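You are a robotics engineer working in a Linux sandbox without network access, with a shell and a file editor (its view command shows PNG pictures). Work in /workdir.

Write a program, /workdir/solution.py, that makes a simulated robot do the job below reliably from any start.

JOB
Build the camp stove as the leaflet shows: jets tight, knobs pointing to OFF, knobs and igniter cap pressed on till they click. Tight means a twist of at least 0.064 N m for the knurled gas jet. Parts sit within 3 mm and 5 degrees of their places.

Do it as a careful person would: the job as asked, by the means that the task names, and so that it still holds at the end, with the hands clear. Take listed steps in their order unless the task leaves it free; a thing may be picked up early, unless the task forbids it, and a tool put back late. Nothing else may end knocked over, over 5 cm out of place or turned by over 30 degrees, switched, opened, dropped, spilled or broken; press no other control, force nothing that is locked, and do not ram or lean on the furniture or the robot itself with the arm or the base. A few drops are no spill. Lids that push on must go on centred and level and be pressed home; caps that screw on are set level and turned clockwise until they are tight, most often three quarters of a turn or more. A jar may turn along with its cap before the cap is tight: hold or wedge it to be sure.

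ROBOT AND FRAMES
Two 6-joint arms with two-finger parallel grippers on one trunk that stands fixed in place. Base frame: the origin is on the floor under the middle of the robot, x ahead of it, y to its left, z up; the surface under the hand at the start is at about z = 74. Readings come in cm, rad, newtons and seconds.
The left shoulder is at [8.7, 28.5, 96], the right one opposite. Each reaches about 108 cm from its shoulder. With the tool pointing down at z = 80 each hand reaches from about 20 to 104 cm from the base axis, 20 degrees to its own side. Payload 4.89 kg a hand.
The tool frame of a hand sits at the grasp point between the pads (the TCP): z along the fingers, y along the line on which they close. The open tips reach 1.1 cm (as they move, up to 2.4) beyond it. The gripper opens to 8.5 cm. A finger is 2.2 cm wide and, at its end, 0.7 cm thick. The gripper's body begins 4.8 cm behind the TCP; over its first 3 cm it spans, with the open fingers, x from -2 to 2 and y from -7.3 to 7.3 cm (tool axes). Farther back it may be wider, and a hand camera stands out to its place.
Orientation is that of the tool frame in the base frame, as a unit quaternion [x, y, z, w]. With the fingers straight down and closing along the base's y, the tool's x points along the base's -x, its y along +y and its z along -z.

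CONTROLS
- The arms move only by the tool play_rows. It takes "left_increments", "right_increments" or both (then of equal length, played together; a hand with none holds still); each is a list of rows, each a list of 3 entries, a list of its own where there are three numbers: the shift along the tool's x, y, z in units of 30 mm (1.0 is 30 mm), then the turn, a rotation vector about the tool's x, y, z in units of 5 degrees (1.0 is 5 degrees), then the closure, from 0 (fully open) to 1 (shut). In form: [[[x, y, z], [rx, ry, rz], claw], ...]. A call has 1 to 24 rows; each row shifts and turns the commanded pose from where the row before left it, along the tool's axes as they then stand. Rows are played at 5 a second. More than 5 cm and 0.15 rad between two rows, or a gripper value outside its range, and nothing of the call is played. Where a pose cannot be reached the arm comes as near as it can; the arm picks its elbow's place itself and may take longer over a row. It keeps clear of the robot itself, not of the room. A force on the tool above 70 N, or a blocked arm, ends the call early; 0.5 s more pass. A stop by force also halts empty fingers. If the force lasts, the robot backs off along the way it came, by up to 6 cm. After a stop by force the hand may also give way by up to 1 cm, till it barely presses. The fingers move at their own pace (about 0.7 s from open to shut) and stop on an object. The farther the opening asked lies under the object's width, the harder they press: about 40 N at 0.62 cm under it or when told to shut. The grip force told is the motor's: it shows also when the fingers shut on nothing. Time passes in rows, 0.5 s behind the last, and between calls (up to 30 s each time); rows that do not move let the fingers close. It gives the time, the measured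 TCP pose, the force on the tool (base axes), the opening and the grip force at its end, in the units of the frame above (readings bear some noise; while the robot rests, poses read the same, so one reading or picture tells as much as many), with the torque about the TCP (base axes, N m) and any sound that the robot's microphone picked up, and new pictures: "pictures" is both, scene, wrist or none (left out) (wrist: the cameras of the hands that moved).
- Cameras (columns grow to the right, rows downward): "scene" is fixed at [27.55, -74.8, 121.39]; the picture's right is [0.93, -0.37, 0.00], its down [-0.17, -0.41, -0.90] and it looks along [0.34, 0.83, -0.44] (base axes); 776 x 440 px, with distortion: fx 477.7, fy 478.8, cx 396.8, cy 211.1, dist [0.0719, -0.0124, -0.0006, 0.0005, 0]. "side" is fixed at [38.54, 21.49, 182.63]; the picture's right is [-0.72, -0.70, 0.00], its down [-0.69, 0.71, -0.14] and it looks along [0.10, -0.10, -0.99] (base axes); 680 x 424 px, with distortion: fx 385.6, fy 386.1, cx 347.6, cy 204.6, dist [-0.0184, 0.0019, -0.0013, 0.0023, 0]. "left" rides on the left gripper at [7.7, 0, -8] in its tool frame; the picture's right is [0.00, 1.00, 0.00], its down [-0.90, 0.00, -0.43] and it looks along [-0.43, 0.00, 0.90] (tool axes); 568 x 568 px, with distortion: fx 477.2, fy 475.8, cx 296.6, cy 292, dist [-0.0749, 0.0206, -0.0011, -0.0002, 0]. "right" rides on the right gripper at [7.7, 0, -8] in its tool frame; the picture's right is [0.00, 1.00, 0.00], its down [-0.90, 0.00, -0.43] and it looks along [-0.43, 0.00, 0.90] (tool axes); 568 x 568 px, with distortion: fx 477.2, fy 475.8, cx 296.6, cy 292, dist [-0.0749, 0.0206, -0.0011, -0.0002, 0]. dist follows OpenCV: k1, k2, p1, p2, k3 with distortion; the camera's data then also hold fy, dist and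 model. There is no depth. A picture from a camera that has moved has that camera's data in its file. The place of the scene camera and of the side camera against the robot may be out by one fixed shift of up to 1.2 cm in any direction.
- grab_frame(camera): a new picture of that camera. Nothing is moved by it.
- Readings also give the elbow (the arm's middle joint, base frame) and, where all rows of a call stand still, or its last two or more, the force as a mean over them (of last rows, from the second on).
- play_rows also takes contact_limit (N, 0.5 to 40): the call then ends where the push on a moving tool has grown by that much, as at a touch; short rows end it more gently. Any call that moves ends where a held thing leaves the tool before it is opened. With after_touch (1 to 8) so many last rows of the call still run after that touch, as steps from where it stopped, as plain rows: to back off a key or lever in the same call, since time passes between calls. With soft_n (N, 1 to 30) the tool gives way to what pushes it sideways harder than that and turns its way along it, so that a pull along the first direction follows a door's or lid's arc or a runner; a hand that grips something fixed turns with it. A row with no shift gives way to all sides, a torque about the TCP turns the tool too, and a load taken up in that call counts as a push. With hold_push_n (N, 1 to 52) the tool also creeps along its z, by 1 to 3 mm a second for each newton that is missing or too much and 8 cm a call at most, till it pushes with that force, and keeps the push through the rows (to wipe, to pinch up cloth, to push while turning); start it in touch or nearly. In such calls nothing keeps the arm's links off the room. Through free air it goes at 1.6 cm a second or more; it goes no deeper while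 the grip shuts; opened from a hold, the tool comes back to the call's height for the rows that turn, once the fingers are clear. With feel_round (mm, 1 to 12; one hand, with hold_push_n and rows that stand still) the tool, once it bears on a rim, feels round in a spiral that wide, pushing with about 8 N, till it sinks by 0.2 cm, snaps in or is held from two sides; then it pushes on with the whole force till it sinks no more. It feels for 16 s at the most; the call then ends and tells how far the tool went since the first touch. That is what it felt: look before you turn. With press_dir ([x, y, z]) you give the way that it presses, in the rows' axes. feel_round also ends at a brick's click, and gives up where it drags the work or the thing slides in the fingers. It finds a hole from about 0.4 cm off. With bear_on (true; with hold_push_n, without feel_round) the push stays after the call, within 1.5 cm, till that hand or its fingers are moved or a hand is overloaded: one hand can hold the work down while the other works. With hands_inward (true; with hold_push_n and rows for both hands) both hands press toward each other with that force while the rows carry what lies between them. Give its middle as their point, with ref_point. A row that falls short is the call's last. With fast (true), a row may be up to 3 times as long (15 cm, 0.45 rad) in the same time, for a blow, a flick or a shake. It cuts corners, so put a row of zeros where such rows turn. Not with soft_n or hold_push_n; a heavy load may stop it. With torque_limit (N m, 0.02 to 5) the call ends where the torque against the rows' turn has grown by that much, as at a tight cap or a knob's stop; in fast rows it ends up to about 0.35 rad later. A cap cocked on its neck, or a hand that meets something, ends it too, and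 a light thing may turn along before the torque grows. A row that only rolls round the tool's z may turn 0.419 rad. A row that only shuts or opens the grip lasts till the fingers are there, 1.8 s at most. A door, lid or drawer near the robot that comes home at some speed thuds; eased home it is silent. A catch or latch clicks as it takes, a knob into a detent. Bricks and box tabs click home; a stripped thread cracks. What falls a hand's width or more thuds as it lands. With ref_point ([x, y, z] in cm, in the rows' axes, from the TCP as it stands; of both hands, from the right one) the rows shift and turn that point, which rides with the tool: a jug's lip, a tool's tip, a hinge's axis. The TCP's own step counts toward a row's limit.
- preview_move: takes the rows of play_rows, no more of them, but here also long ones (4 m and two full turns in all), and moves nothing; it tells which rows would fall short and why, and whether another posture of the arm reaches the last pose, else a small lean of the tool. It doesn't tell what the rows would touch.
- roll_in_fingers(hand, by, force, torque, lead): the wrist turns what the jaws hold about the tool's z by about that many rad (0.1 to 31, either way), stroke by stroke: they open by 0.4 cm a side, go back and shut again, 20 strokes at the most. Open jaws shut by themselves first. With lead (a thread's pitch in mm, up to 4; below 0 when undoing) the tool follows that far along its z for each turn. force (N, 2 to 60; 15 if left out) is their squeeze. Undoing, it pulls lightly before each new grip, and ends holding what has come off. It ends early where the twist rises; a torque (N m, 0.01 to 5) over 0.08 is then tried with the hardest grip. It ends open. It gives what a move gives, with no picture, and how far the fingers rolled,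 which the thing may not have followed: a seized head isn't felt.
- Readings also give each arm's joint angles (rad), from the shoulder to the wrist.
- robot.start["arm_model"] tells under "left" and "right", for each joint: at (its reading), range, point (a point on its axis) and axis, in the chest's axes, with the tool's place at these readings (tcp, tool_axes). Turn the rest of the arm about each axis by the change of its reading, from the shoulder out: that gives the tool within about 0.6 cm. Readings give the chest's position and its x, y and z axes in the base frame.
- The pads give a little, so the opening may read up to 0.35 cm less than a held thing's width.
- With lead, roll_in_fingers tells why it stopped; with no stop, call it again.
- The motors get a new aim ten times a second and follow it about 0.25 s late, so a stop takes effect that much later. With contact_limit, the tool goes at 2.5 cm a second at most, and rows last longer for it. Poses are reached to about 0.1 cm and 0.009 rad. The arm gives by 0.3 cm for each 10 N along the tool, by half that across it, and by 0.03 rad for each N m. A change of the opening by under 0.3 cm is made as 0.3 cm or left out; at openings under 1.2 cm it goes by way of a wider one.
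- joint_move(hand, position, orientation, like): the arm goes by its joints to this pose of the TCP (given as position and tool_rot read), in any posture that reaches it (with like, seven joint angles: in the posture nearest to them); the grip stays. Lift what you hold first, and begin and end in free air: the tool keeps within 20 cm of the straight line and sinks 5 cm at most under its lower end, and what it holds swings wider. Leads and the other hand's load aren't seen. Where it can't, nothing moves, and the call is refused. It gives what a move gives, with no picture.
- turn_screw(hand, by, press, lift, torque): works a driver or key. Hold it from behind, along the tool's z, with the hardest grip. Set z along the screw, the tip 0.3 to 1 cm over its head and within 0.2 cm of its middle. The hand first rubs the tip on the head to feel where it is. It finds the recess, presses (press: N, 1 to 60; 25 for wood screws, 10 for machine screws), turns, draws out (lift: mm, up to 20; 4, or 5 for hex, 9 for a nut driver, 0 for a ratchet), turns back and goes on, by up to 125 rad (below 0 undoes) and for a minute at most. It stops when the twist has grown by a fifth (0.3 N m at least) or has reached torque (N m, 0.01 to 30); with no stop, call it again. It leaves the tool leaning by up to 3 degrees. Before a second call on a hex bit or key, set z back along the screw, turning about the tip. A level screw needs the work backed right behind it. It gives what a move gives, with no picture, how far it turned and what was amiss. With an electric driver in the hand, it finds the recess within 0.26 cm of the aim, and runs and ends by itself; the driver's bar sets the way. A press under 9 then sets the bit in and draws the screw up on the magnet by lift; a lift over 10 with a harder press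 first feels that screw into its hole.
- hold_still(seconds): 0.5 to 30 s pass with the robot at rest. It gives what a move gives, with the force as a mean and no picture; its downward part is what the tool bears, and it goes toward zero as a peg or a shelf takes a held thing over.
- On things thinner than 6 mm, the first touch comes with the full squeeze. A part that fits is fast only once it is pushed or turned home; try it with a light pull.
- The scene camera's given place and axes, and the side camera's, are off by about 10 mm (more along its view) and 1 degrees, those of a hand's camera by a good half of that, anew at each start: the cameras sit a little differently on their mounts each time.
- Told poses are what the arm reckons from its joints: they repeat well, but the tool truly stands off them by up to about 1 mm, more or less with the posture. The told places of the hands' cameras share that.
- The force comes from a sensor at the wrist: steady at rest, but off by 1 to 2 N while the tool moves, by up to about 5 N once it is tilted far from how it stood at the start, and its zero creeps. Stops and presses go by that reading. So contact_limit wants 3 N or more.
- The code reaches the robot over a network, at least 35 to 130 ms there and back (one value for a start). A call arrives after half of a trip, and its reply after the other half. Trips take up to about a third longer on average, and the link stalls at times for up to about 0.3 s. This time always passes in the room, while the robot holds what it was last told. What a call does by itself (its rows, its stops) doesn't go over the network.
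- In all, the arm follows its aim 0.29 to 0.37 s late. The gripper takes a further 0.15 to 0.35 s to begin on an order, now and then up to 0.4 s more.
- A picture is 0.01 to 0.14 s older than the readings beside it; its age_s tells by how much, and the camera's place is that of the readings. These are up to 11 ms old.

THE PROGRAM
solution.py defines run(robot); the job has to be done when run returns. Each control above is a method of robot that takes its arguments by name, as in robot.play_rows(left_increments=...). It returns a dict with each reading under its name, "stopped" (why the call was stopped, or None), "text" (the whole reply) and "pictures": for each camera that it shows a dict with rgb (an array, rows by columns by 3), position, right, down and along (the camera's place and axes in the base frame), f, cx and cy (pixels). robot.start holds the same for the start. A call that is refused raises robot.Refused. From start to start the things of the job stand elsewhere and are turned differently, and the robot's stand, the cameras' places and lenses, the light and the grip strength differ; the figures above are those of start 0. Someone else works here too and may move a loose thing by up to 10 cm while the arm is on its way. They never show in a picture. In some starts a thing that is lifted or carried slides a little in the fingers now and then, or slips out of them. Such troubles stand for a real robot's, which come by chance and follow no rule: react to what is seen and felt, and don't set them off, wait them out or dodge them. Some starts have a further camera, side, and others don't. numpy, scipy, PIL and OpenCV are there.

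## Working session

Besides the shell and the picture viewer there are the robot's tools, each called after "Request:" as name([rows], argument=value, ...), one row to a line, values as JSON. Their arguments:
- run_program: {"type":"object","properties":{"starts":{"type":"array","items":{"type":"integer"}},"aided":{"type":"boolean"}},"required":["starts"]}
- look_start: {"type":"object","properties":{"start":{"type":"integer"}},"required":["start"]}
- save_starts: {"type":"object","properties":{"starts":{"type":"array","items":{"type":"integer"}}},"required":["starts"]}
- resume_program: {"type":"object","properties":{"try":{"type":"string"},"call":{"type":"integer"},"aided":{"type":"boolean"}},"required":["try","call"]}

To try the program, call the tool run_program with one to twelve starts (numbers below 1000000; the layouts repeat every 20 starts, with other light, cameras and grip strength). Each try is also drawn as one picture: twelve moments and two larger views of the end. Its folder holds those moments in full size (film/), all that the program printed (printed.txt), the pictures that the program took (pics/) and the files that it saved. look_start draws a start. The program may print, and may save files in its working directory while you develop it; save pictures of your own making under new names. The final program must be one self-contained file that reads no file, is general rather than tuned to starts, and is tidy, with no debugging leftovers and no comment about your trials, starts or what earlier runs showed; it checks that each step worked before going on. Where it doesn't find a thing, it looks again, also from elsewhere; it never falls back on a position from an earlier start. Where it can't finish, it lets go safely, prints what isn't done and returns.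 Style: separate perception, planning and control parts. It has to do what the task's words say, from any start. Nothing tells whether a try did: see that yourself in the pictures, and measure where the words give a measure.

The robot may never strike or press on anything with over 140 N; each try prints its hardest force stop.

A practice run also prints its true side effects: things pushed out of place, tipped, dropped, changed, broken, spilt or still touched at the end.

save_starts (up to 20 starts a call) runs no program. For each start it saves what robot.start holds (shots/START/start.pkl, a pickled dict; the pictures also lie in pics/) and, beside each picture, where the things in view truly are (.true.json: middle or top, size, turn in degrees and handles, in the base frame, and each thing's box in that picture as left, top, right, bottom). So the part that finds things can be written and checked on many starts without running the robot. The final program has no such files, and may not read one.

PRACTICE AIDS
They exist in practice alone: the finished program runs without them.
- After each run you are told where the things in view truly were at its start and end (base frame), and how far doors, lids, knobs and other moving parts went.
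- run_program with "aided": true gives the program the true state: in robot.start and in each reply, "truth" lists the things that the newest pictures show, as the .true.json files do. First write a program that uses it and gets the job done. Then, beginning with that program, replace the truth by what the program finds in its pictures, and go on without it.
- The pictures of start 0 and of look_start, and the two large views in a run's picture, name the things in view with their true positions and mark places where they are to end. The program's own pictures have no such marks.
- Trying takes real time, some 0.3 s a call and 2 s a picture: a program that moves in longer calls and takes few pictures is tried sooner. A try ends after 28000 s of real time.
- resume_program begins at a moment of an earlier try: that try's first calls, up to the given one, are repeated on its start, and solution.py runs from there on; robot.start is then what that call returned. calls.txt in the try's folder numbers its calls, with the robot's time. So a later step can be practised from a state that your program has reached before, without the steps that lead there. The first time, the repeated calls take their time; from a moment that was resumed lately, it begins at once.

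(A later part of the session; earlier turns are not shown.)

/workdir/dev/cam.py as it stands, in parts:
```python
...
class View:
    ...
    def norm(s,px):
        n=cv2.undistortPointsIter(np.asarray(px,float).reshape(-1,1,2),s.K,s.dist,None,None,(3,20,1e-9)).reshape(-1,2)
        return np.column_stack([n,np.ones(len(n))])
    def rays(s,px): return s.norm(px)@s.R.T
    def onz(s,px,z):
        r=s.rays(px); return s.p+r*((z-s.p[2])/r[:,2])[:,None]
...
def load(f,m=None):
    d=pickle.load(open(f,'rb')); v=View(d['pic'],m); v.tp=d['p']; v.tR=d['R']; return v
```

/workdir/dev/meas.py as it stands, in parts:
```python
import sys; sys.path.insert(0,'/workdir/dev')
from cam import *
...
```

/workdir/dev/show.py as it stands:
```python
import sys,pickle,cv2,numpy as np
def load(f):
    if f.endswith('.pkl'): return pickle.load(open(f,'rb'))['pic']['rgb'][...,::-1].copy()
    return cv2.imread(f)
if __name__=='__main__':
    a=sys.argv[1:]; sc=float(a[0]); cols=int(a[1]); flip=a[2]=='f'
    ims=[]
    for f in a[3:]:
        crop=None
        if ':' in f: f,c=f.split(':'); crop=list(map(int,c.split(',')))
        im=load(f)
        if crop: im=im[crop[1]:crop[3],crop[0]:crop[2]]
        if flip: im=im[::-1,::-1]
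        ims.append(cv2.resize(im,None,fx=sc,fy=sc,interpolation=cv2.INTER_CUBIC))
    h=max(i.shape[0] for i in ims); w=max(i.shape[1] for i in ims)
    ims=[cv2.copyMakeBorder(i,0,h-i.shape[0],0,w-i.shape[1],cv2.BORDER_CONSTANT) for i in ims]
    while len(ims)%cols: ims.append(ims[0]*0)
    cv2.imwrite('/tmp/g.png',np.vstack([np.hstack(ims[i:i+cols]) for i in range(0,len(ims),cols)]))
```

View /tmp/g1.png

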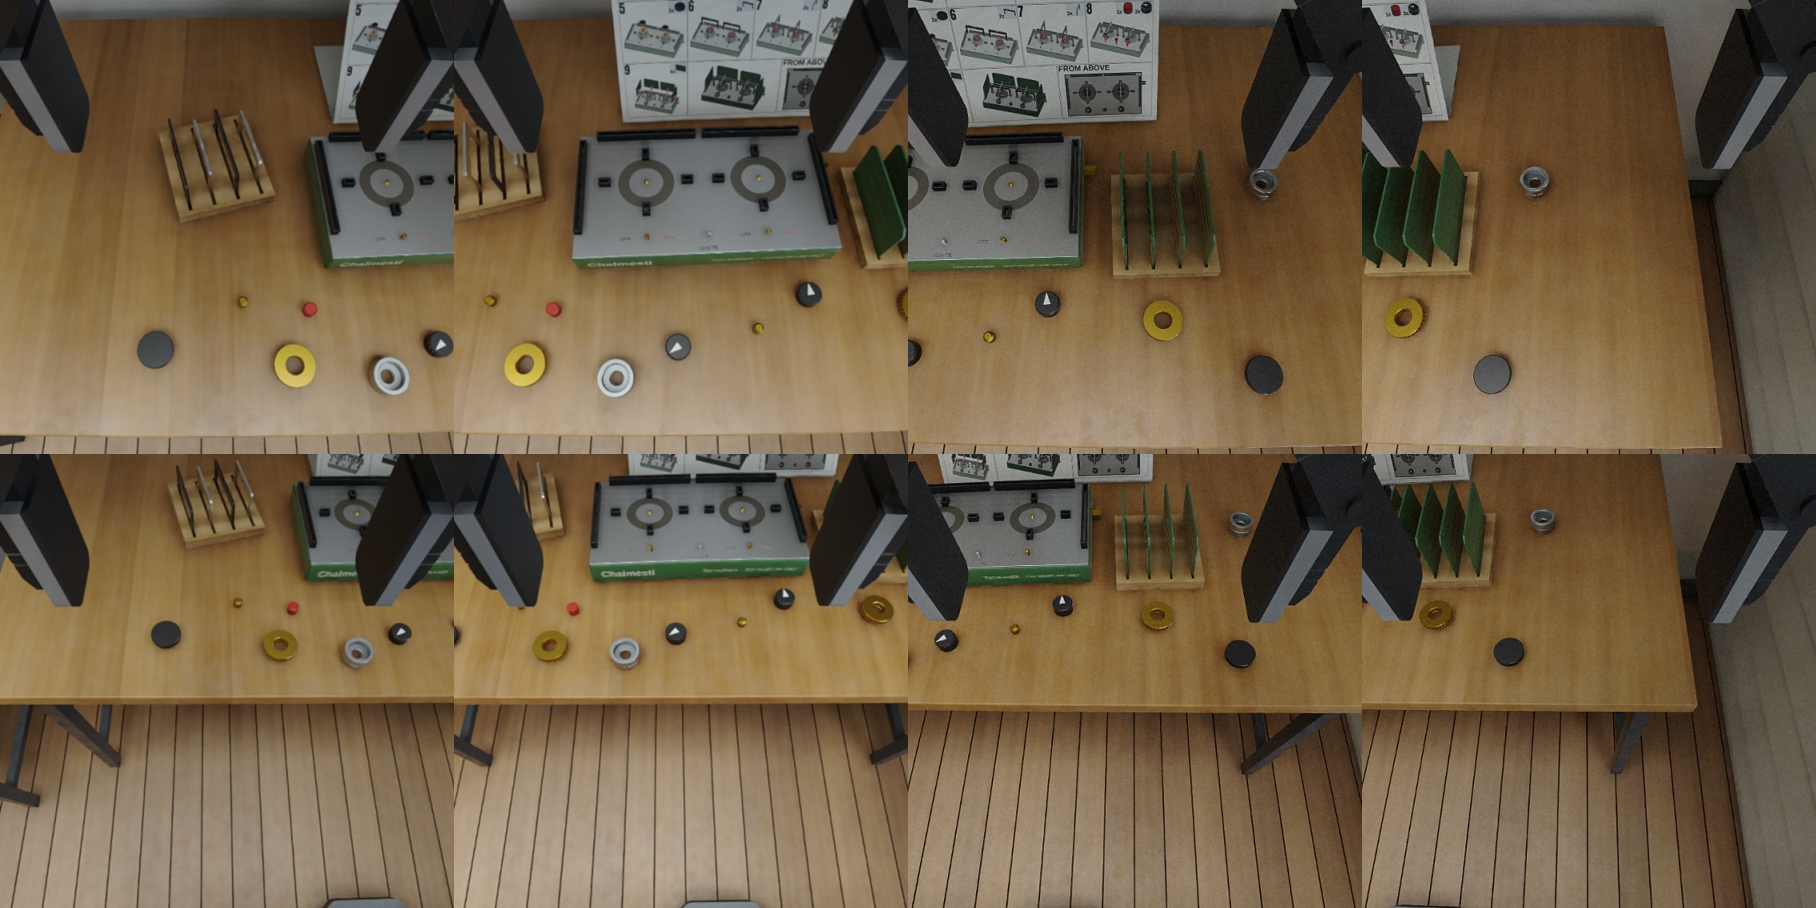

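View /tmp/g.png

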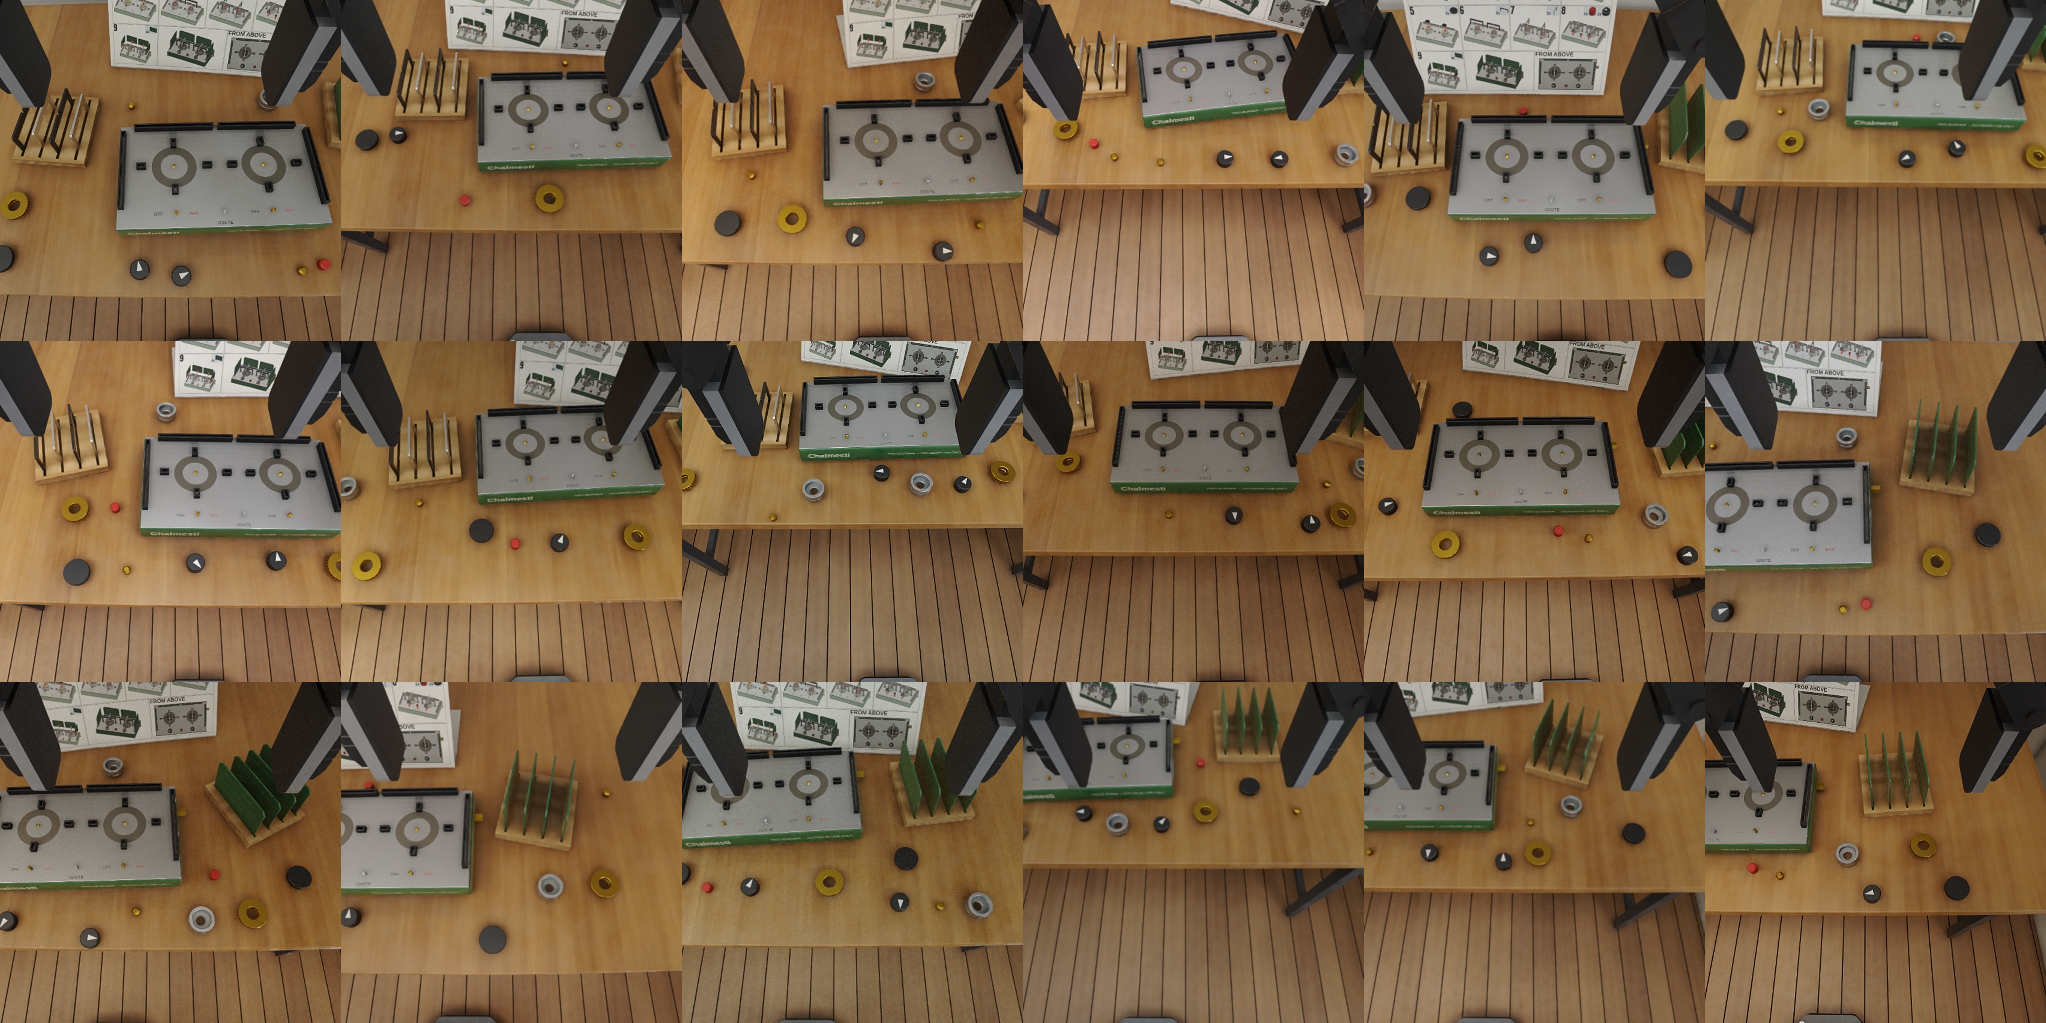

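```bash
cd /workdir; python - <<'E'
import sys,json,glob; sys.path.insert(0,'dev')
from cam import *
import matplotlib; matplotlib.use('Agg')
E
python - <<'E'
import sys,json,glob; sys.path.insert(0,'/workdir/dev')
from cam import *
t=json.load(open(glob.glob('/workdir/shots/0/pics/*side.true.json')[0])); print(str(t)[:700])
tiles=[]
for s,n in [(0,'l1'),(2,'l0'),(3,'r1'),(4,'l0'),(5,'r1'),(9,'r0'),(10,'l1'),(8,'r1')]:
    v=load(f'/workdir/runs/010_start{s}/sv_{n}.pkl')
    im=cv2.GaussianBlur(v.rgb.astype(np.float32),(0,0),1)+4
    L=np.log(im); a=L[...,0]-L[...,1]; b=L[...,1]-L[...,2]; l=L[...,1]
    w=(a>.15)&(b>.3); print(s,n,'wood',np.median(a[w]),np.median(b[w]),np.median(im[w],0))
    H=np.histogram2d(b.ravel(),a.ravel(),bins=200,range=[[-.5,2.5],[-1.2,1.8]])[0]
    t=cv2.applyColorMap((np.log1p(H)/np.log1p(H).max()*255).astype(np.uint8),cv2.COLORMAP_JET)
    t=cv2.resize(t,(400,400),interpolation=0)
    for q in np.arange(-1,2.5,.5):
        cv2.putText(t,'%g'%q,(int((q+1.2)/3*400),12),0,.4,(255,255,255)); cv2.putText(t,'%g'%q,(0,int((q+.5)/3*400)),0,.4,(255,255,255))
    tiles.append(t)
cv2.imwrite('/tmp/g.png',np.vstack([np.hstack(tiles[:4]),np.hstack(tiles[4:])]))
E
```

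```text
{'time_s': 0.0, 'things': [{'name': 'stove case', 'centre': [56.3, 3.1, 77.1], 'size': [37.8, 20.0, 6.2], 'yaw': -89.0, 'tilt': 0, 'foot_top_z': [74.0, 80.2], 'box': [271, 98, 411, 239]}, {'name': 'wind shield', 'centre': [71.6, -22.7, 79.2], 'size': [14.0, 0.3, 9.5], 'yaw': -10.0, 'tilt': 3, 'foot_top_z': [74.5, 84.0], 'box': [353, 37, 383, 87]}, {'name': 'wind shield', 'centre': [71.0, -26.3, 79.2], 'size': [14.0, 0.3, 9.5], 'yaw': -10.0, 'tilt': 3, 'foot_top_z': [74.5, 84.0], 'box': [363, 32, 394, 80]}, {'name': 'wind shield', 'centre': [70.3, -29.8, 79.2], 'size': [14.0, 0.3, 9.5], 'yaw': -10.0, 'tilt': 3, 'foot_top_z': [74.5, 84.0], 'box': [381, 42, 405, 74]}, {'name': 'wind shield', 'c
0 l1 wood 0.29911137 0.49730384 [134.99411  99.50453  60.43921]
2 l0 wood 0.22723413 0.4743384 [136.69339 108.51407  65.97287]
3 r1 wood 0.33108902 0.56122863 [134.55347   95.379776  53.75817 ]
4 l0 wood 0.29847407 0.49640632 [140.75772  104.01512   62.513893]
5 r1 wood 0.3101287 0.5311601 [145.55113  105.9399    61.658627]
9 r0 wood 0.29876852 0.5308809 [130.1051   96.09441  55.17884]
10 l1 wood 0.34083128 0.5007429 [126.231964  89.74167   51.56357 ]
8 r1 wood 0.24467611 0.5070505 [133.7895   104.27394   63.228775]Traceback (most recent call last):
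  File "<stdin>", line 3, in <module>
ModuleNotFoundError: No module named 'matplotlib'
```

View /tmp/g.png

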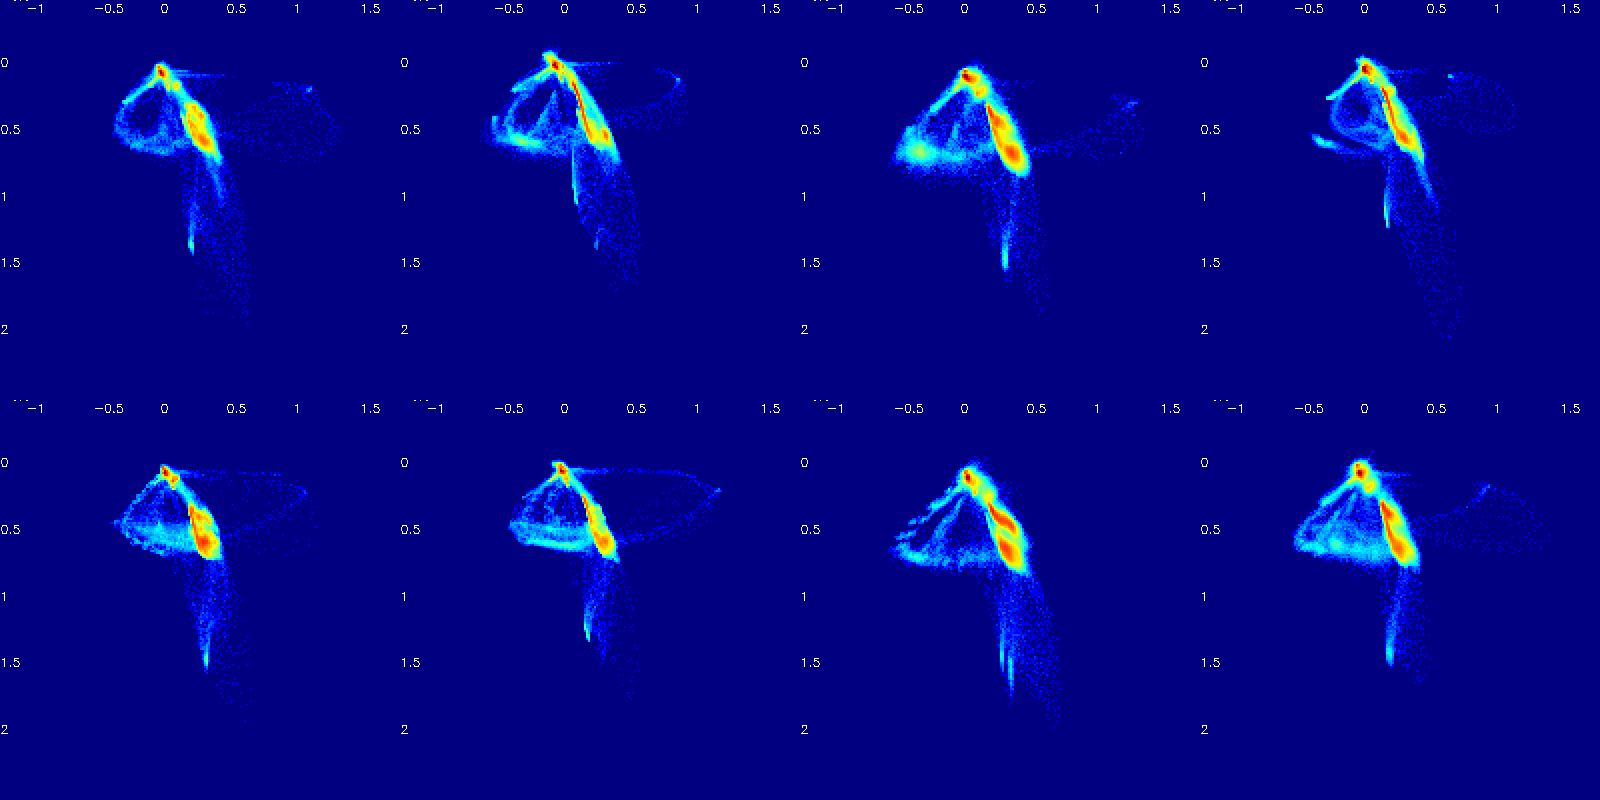

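```bash
cd /workdir; python dev/show.py 1.25 2 n shots/0/pics/*scene.png shots/5/pics/*scene.png shots/2/pics/*scene.png shots/15/pics/*scene.png; cp /tmp/g.png /tmp/g1.png; python dev/show.py 1.4 3 f runs/010_start5/sv_{l0,r0,r3}.pkl
```

```text
(no output)
```

View /tmp/g1.png

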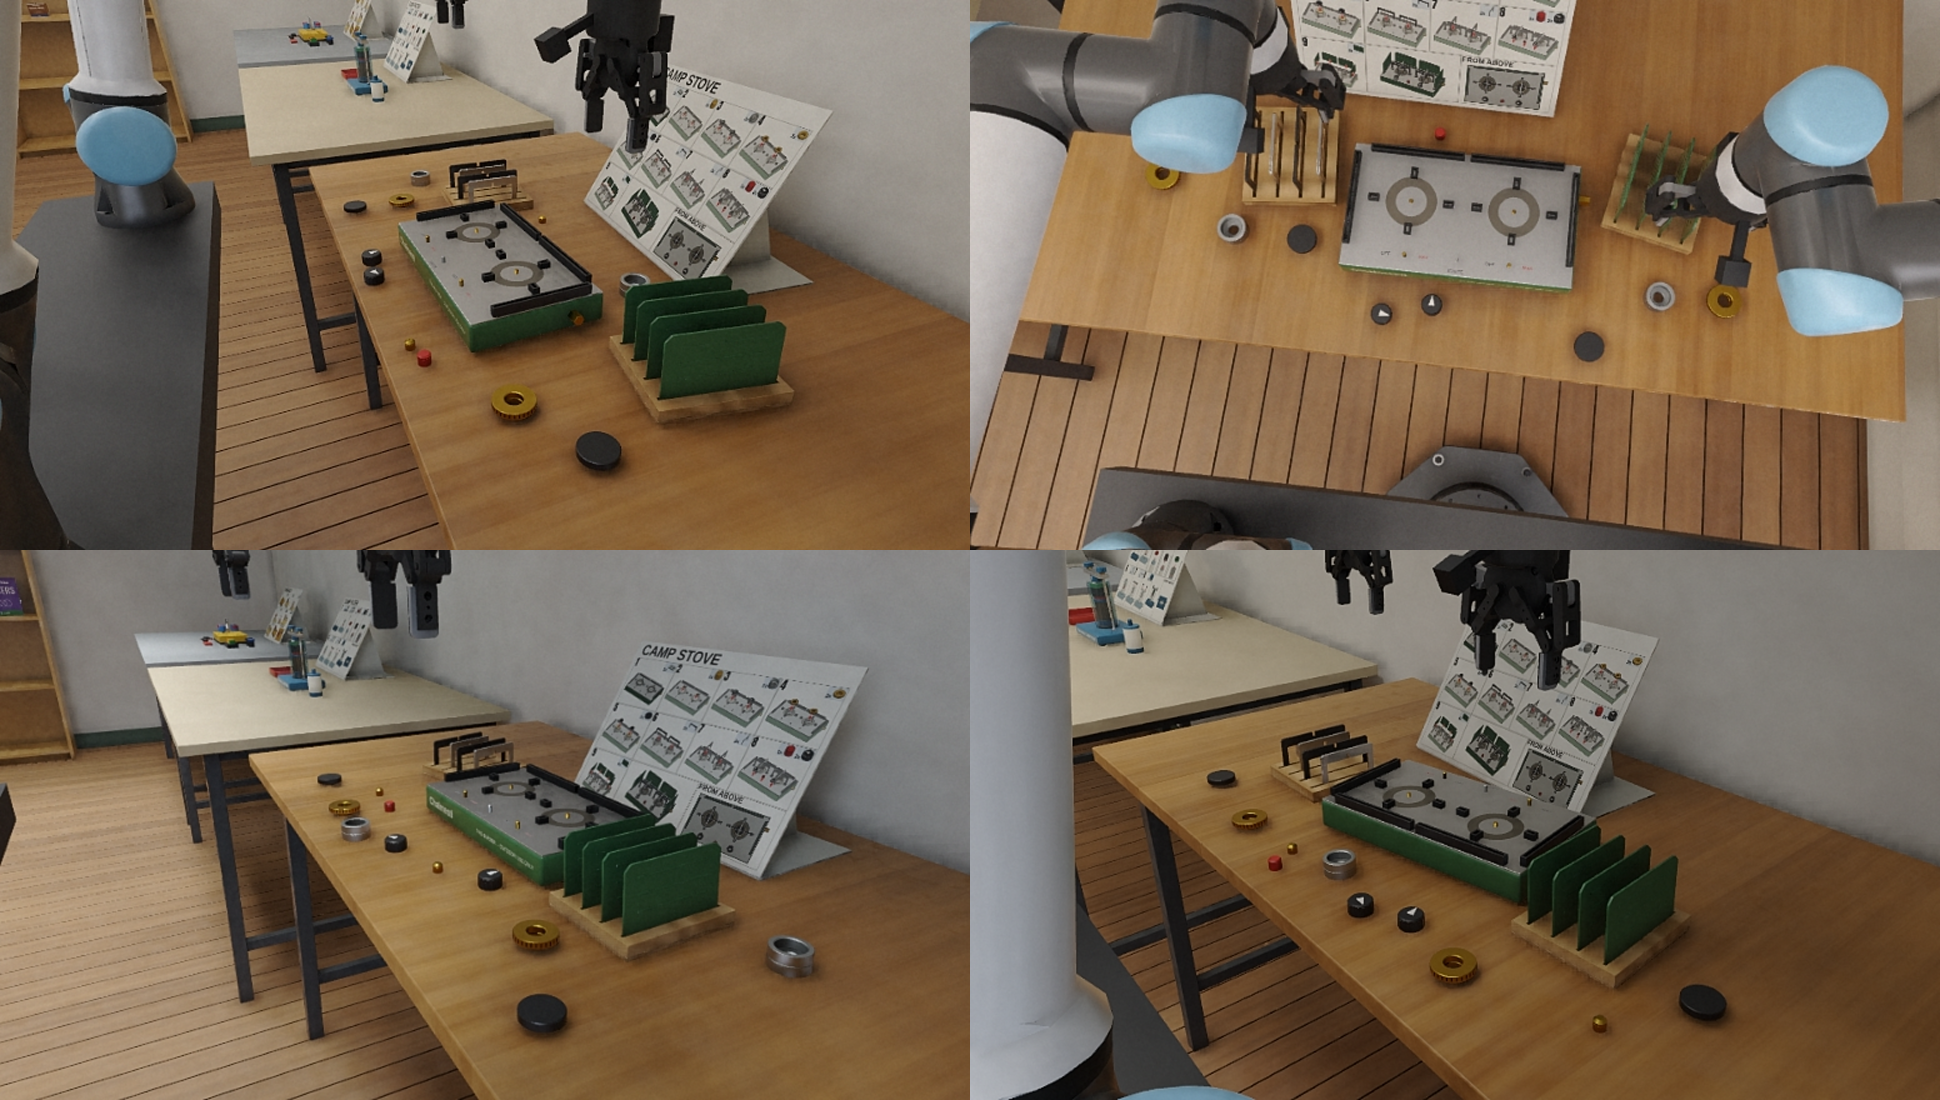

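View /tmp/g.png

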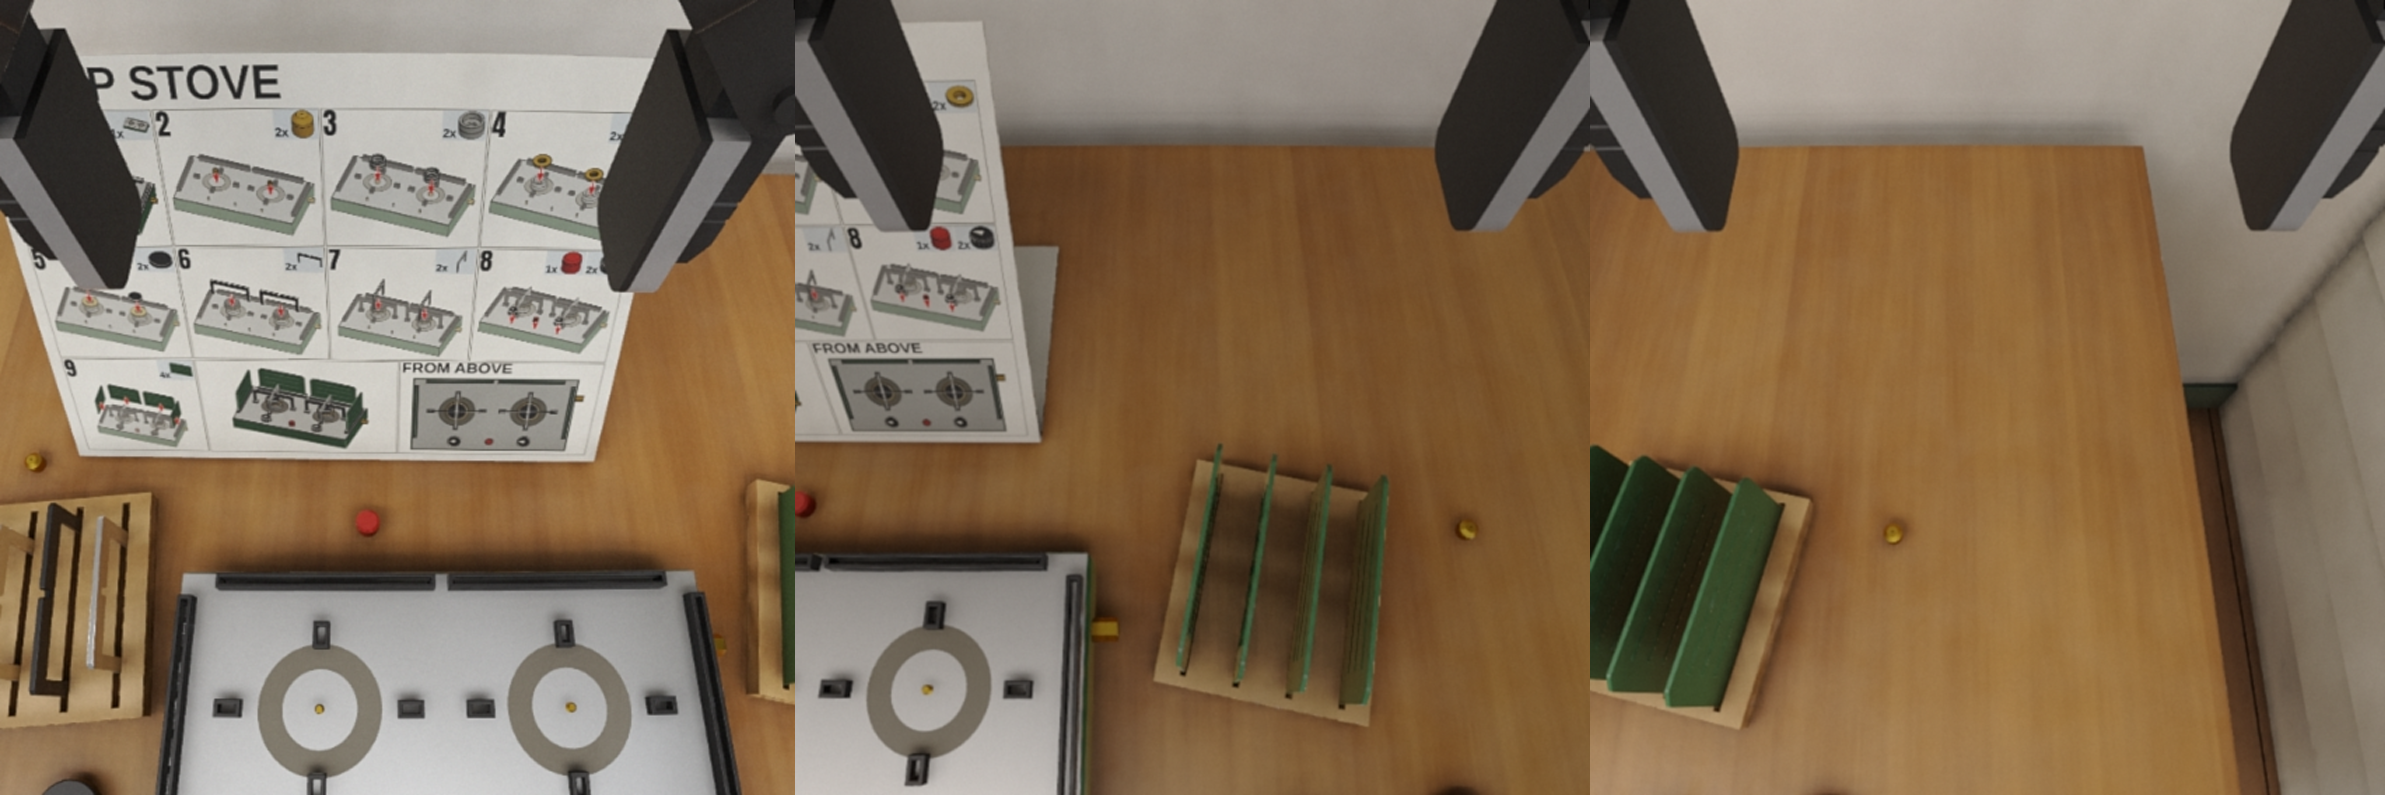

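```bash
cd /workdir; python - <<'E'
import sys,json,glob,pickle; sys.path.insert(0,'/workdir/dev')
from cam import *
np.set_printoptions(precision=2,suppress=True)
def px(x,y): return [567.5-x/1.4,567.5-y/1.4]
l=load('runs/010_start5/sv_l0.pkl'); r=load('runs/010_start5/sv_r0.pkl')
print(l.onz([px(80,455),px(594,461)],74.2), r.onz([px(1040-795,441),px(1058-795,247),px(1100-795,146)],74.1))
def tri(obs):
    A=np.zeros((3,3));b=np.zeros(3)
    for v,p in obs:
        d=v.rays([p])[0]; d/=np.linalg.norm(d); M=np.eye(3)-np.outer(d,d); A+=M; b+=M@v.p
    return np.linalg.solve(A,b)
print('4jet',tri([(l,px(302,124)),(l,px(302,124))]) if 0 else '', 'cap8',tri([(l,px(571,262)),(r,px(940-795,238))]))
for z in (100,102,104,106): print(z, r.onz([px(982-795,22)],z), l.onz([px(300,53)],z))
for s,c in ((0,[(831,111),(585,205),(700,292)]),(2,[(868,667-550),(644,643-550),(762,879-550)])):
    v=View(pickle.load(open(f'shots/{s}/start.pkl','rb'))['pictures']['scene'])
    c=np.array(c)/1.25
    for z in (74,102,104,106): print(s,z,v.onz(c,z).tolist().__repr__()[:0],v.onz(c,z).ravel())
E
```

```text
[[78.32 38.28 74.2 ]
 [77.79 -3.43 74.2 ]] [[ 79.56  -3.02  74.1 ]
 [ 99.06  -3.    74.1 ]
 [112.    -6.3   74.1 ]]
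4jet  cap8 [86.88  1.31 89.91]
100 [[ 95.71  -2.82 100.  ]] [[ 92.97  18.34 100.  ]]
102 [[ 92.88  -3.71 102.  ]] [[ 90.36  17.99 102.  ]]
104 [[ 90.04  -4.61 104.  ]] [[ 87.75  17.64 104.  ]]
106 [[ 87.21  -5.51 106.  ]] [[ 85.14  17.3  106.  ]]
0 74  [218.03  82.01  74.    92.93  33.99  74.    90.3   -7.89  74.  ]
0 102  [105.49 -10.64 102.    54.3  -30.29 102.    53.23 -47.42 102.  ]
0 104  [ 97.45 -17.26 104.    51.54 -34.88 104.    50.58 -50.25 104.  ]
0 106  [ 89.41 -23.88 106.    48.78 -39.47 106.    47.93 -53.07 106.  ]
2 74  [310.94 112.9   74.   300.4  244.07  74.   107.55 -18.17  74.  ]
2 102  [116.58 -21.45 102.   113.48  17.09 102.    56.82 -59.96 102.  ]
2 104  [102.69 -31.05 104.   100.13   0.88 104.    53.19 -62.95 104.  ]
2 106  [ 88.81 -40.64 106.    86.78 -15.34 106.    49.57 -65.93 106.  ]
```

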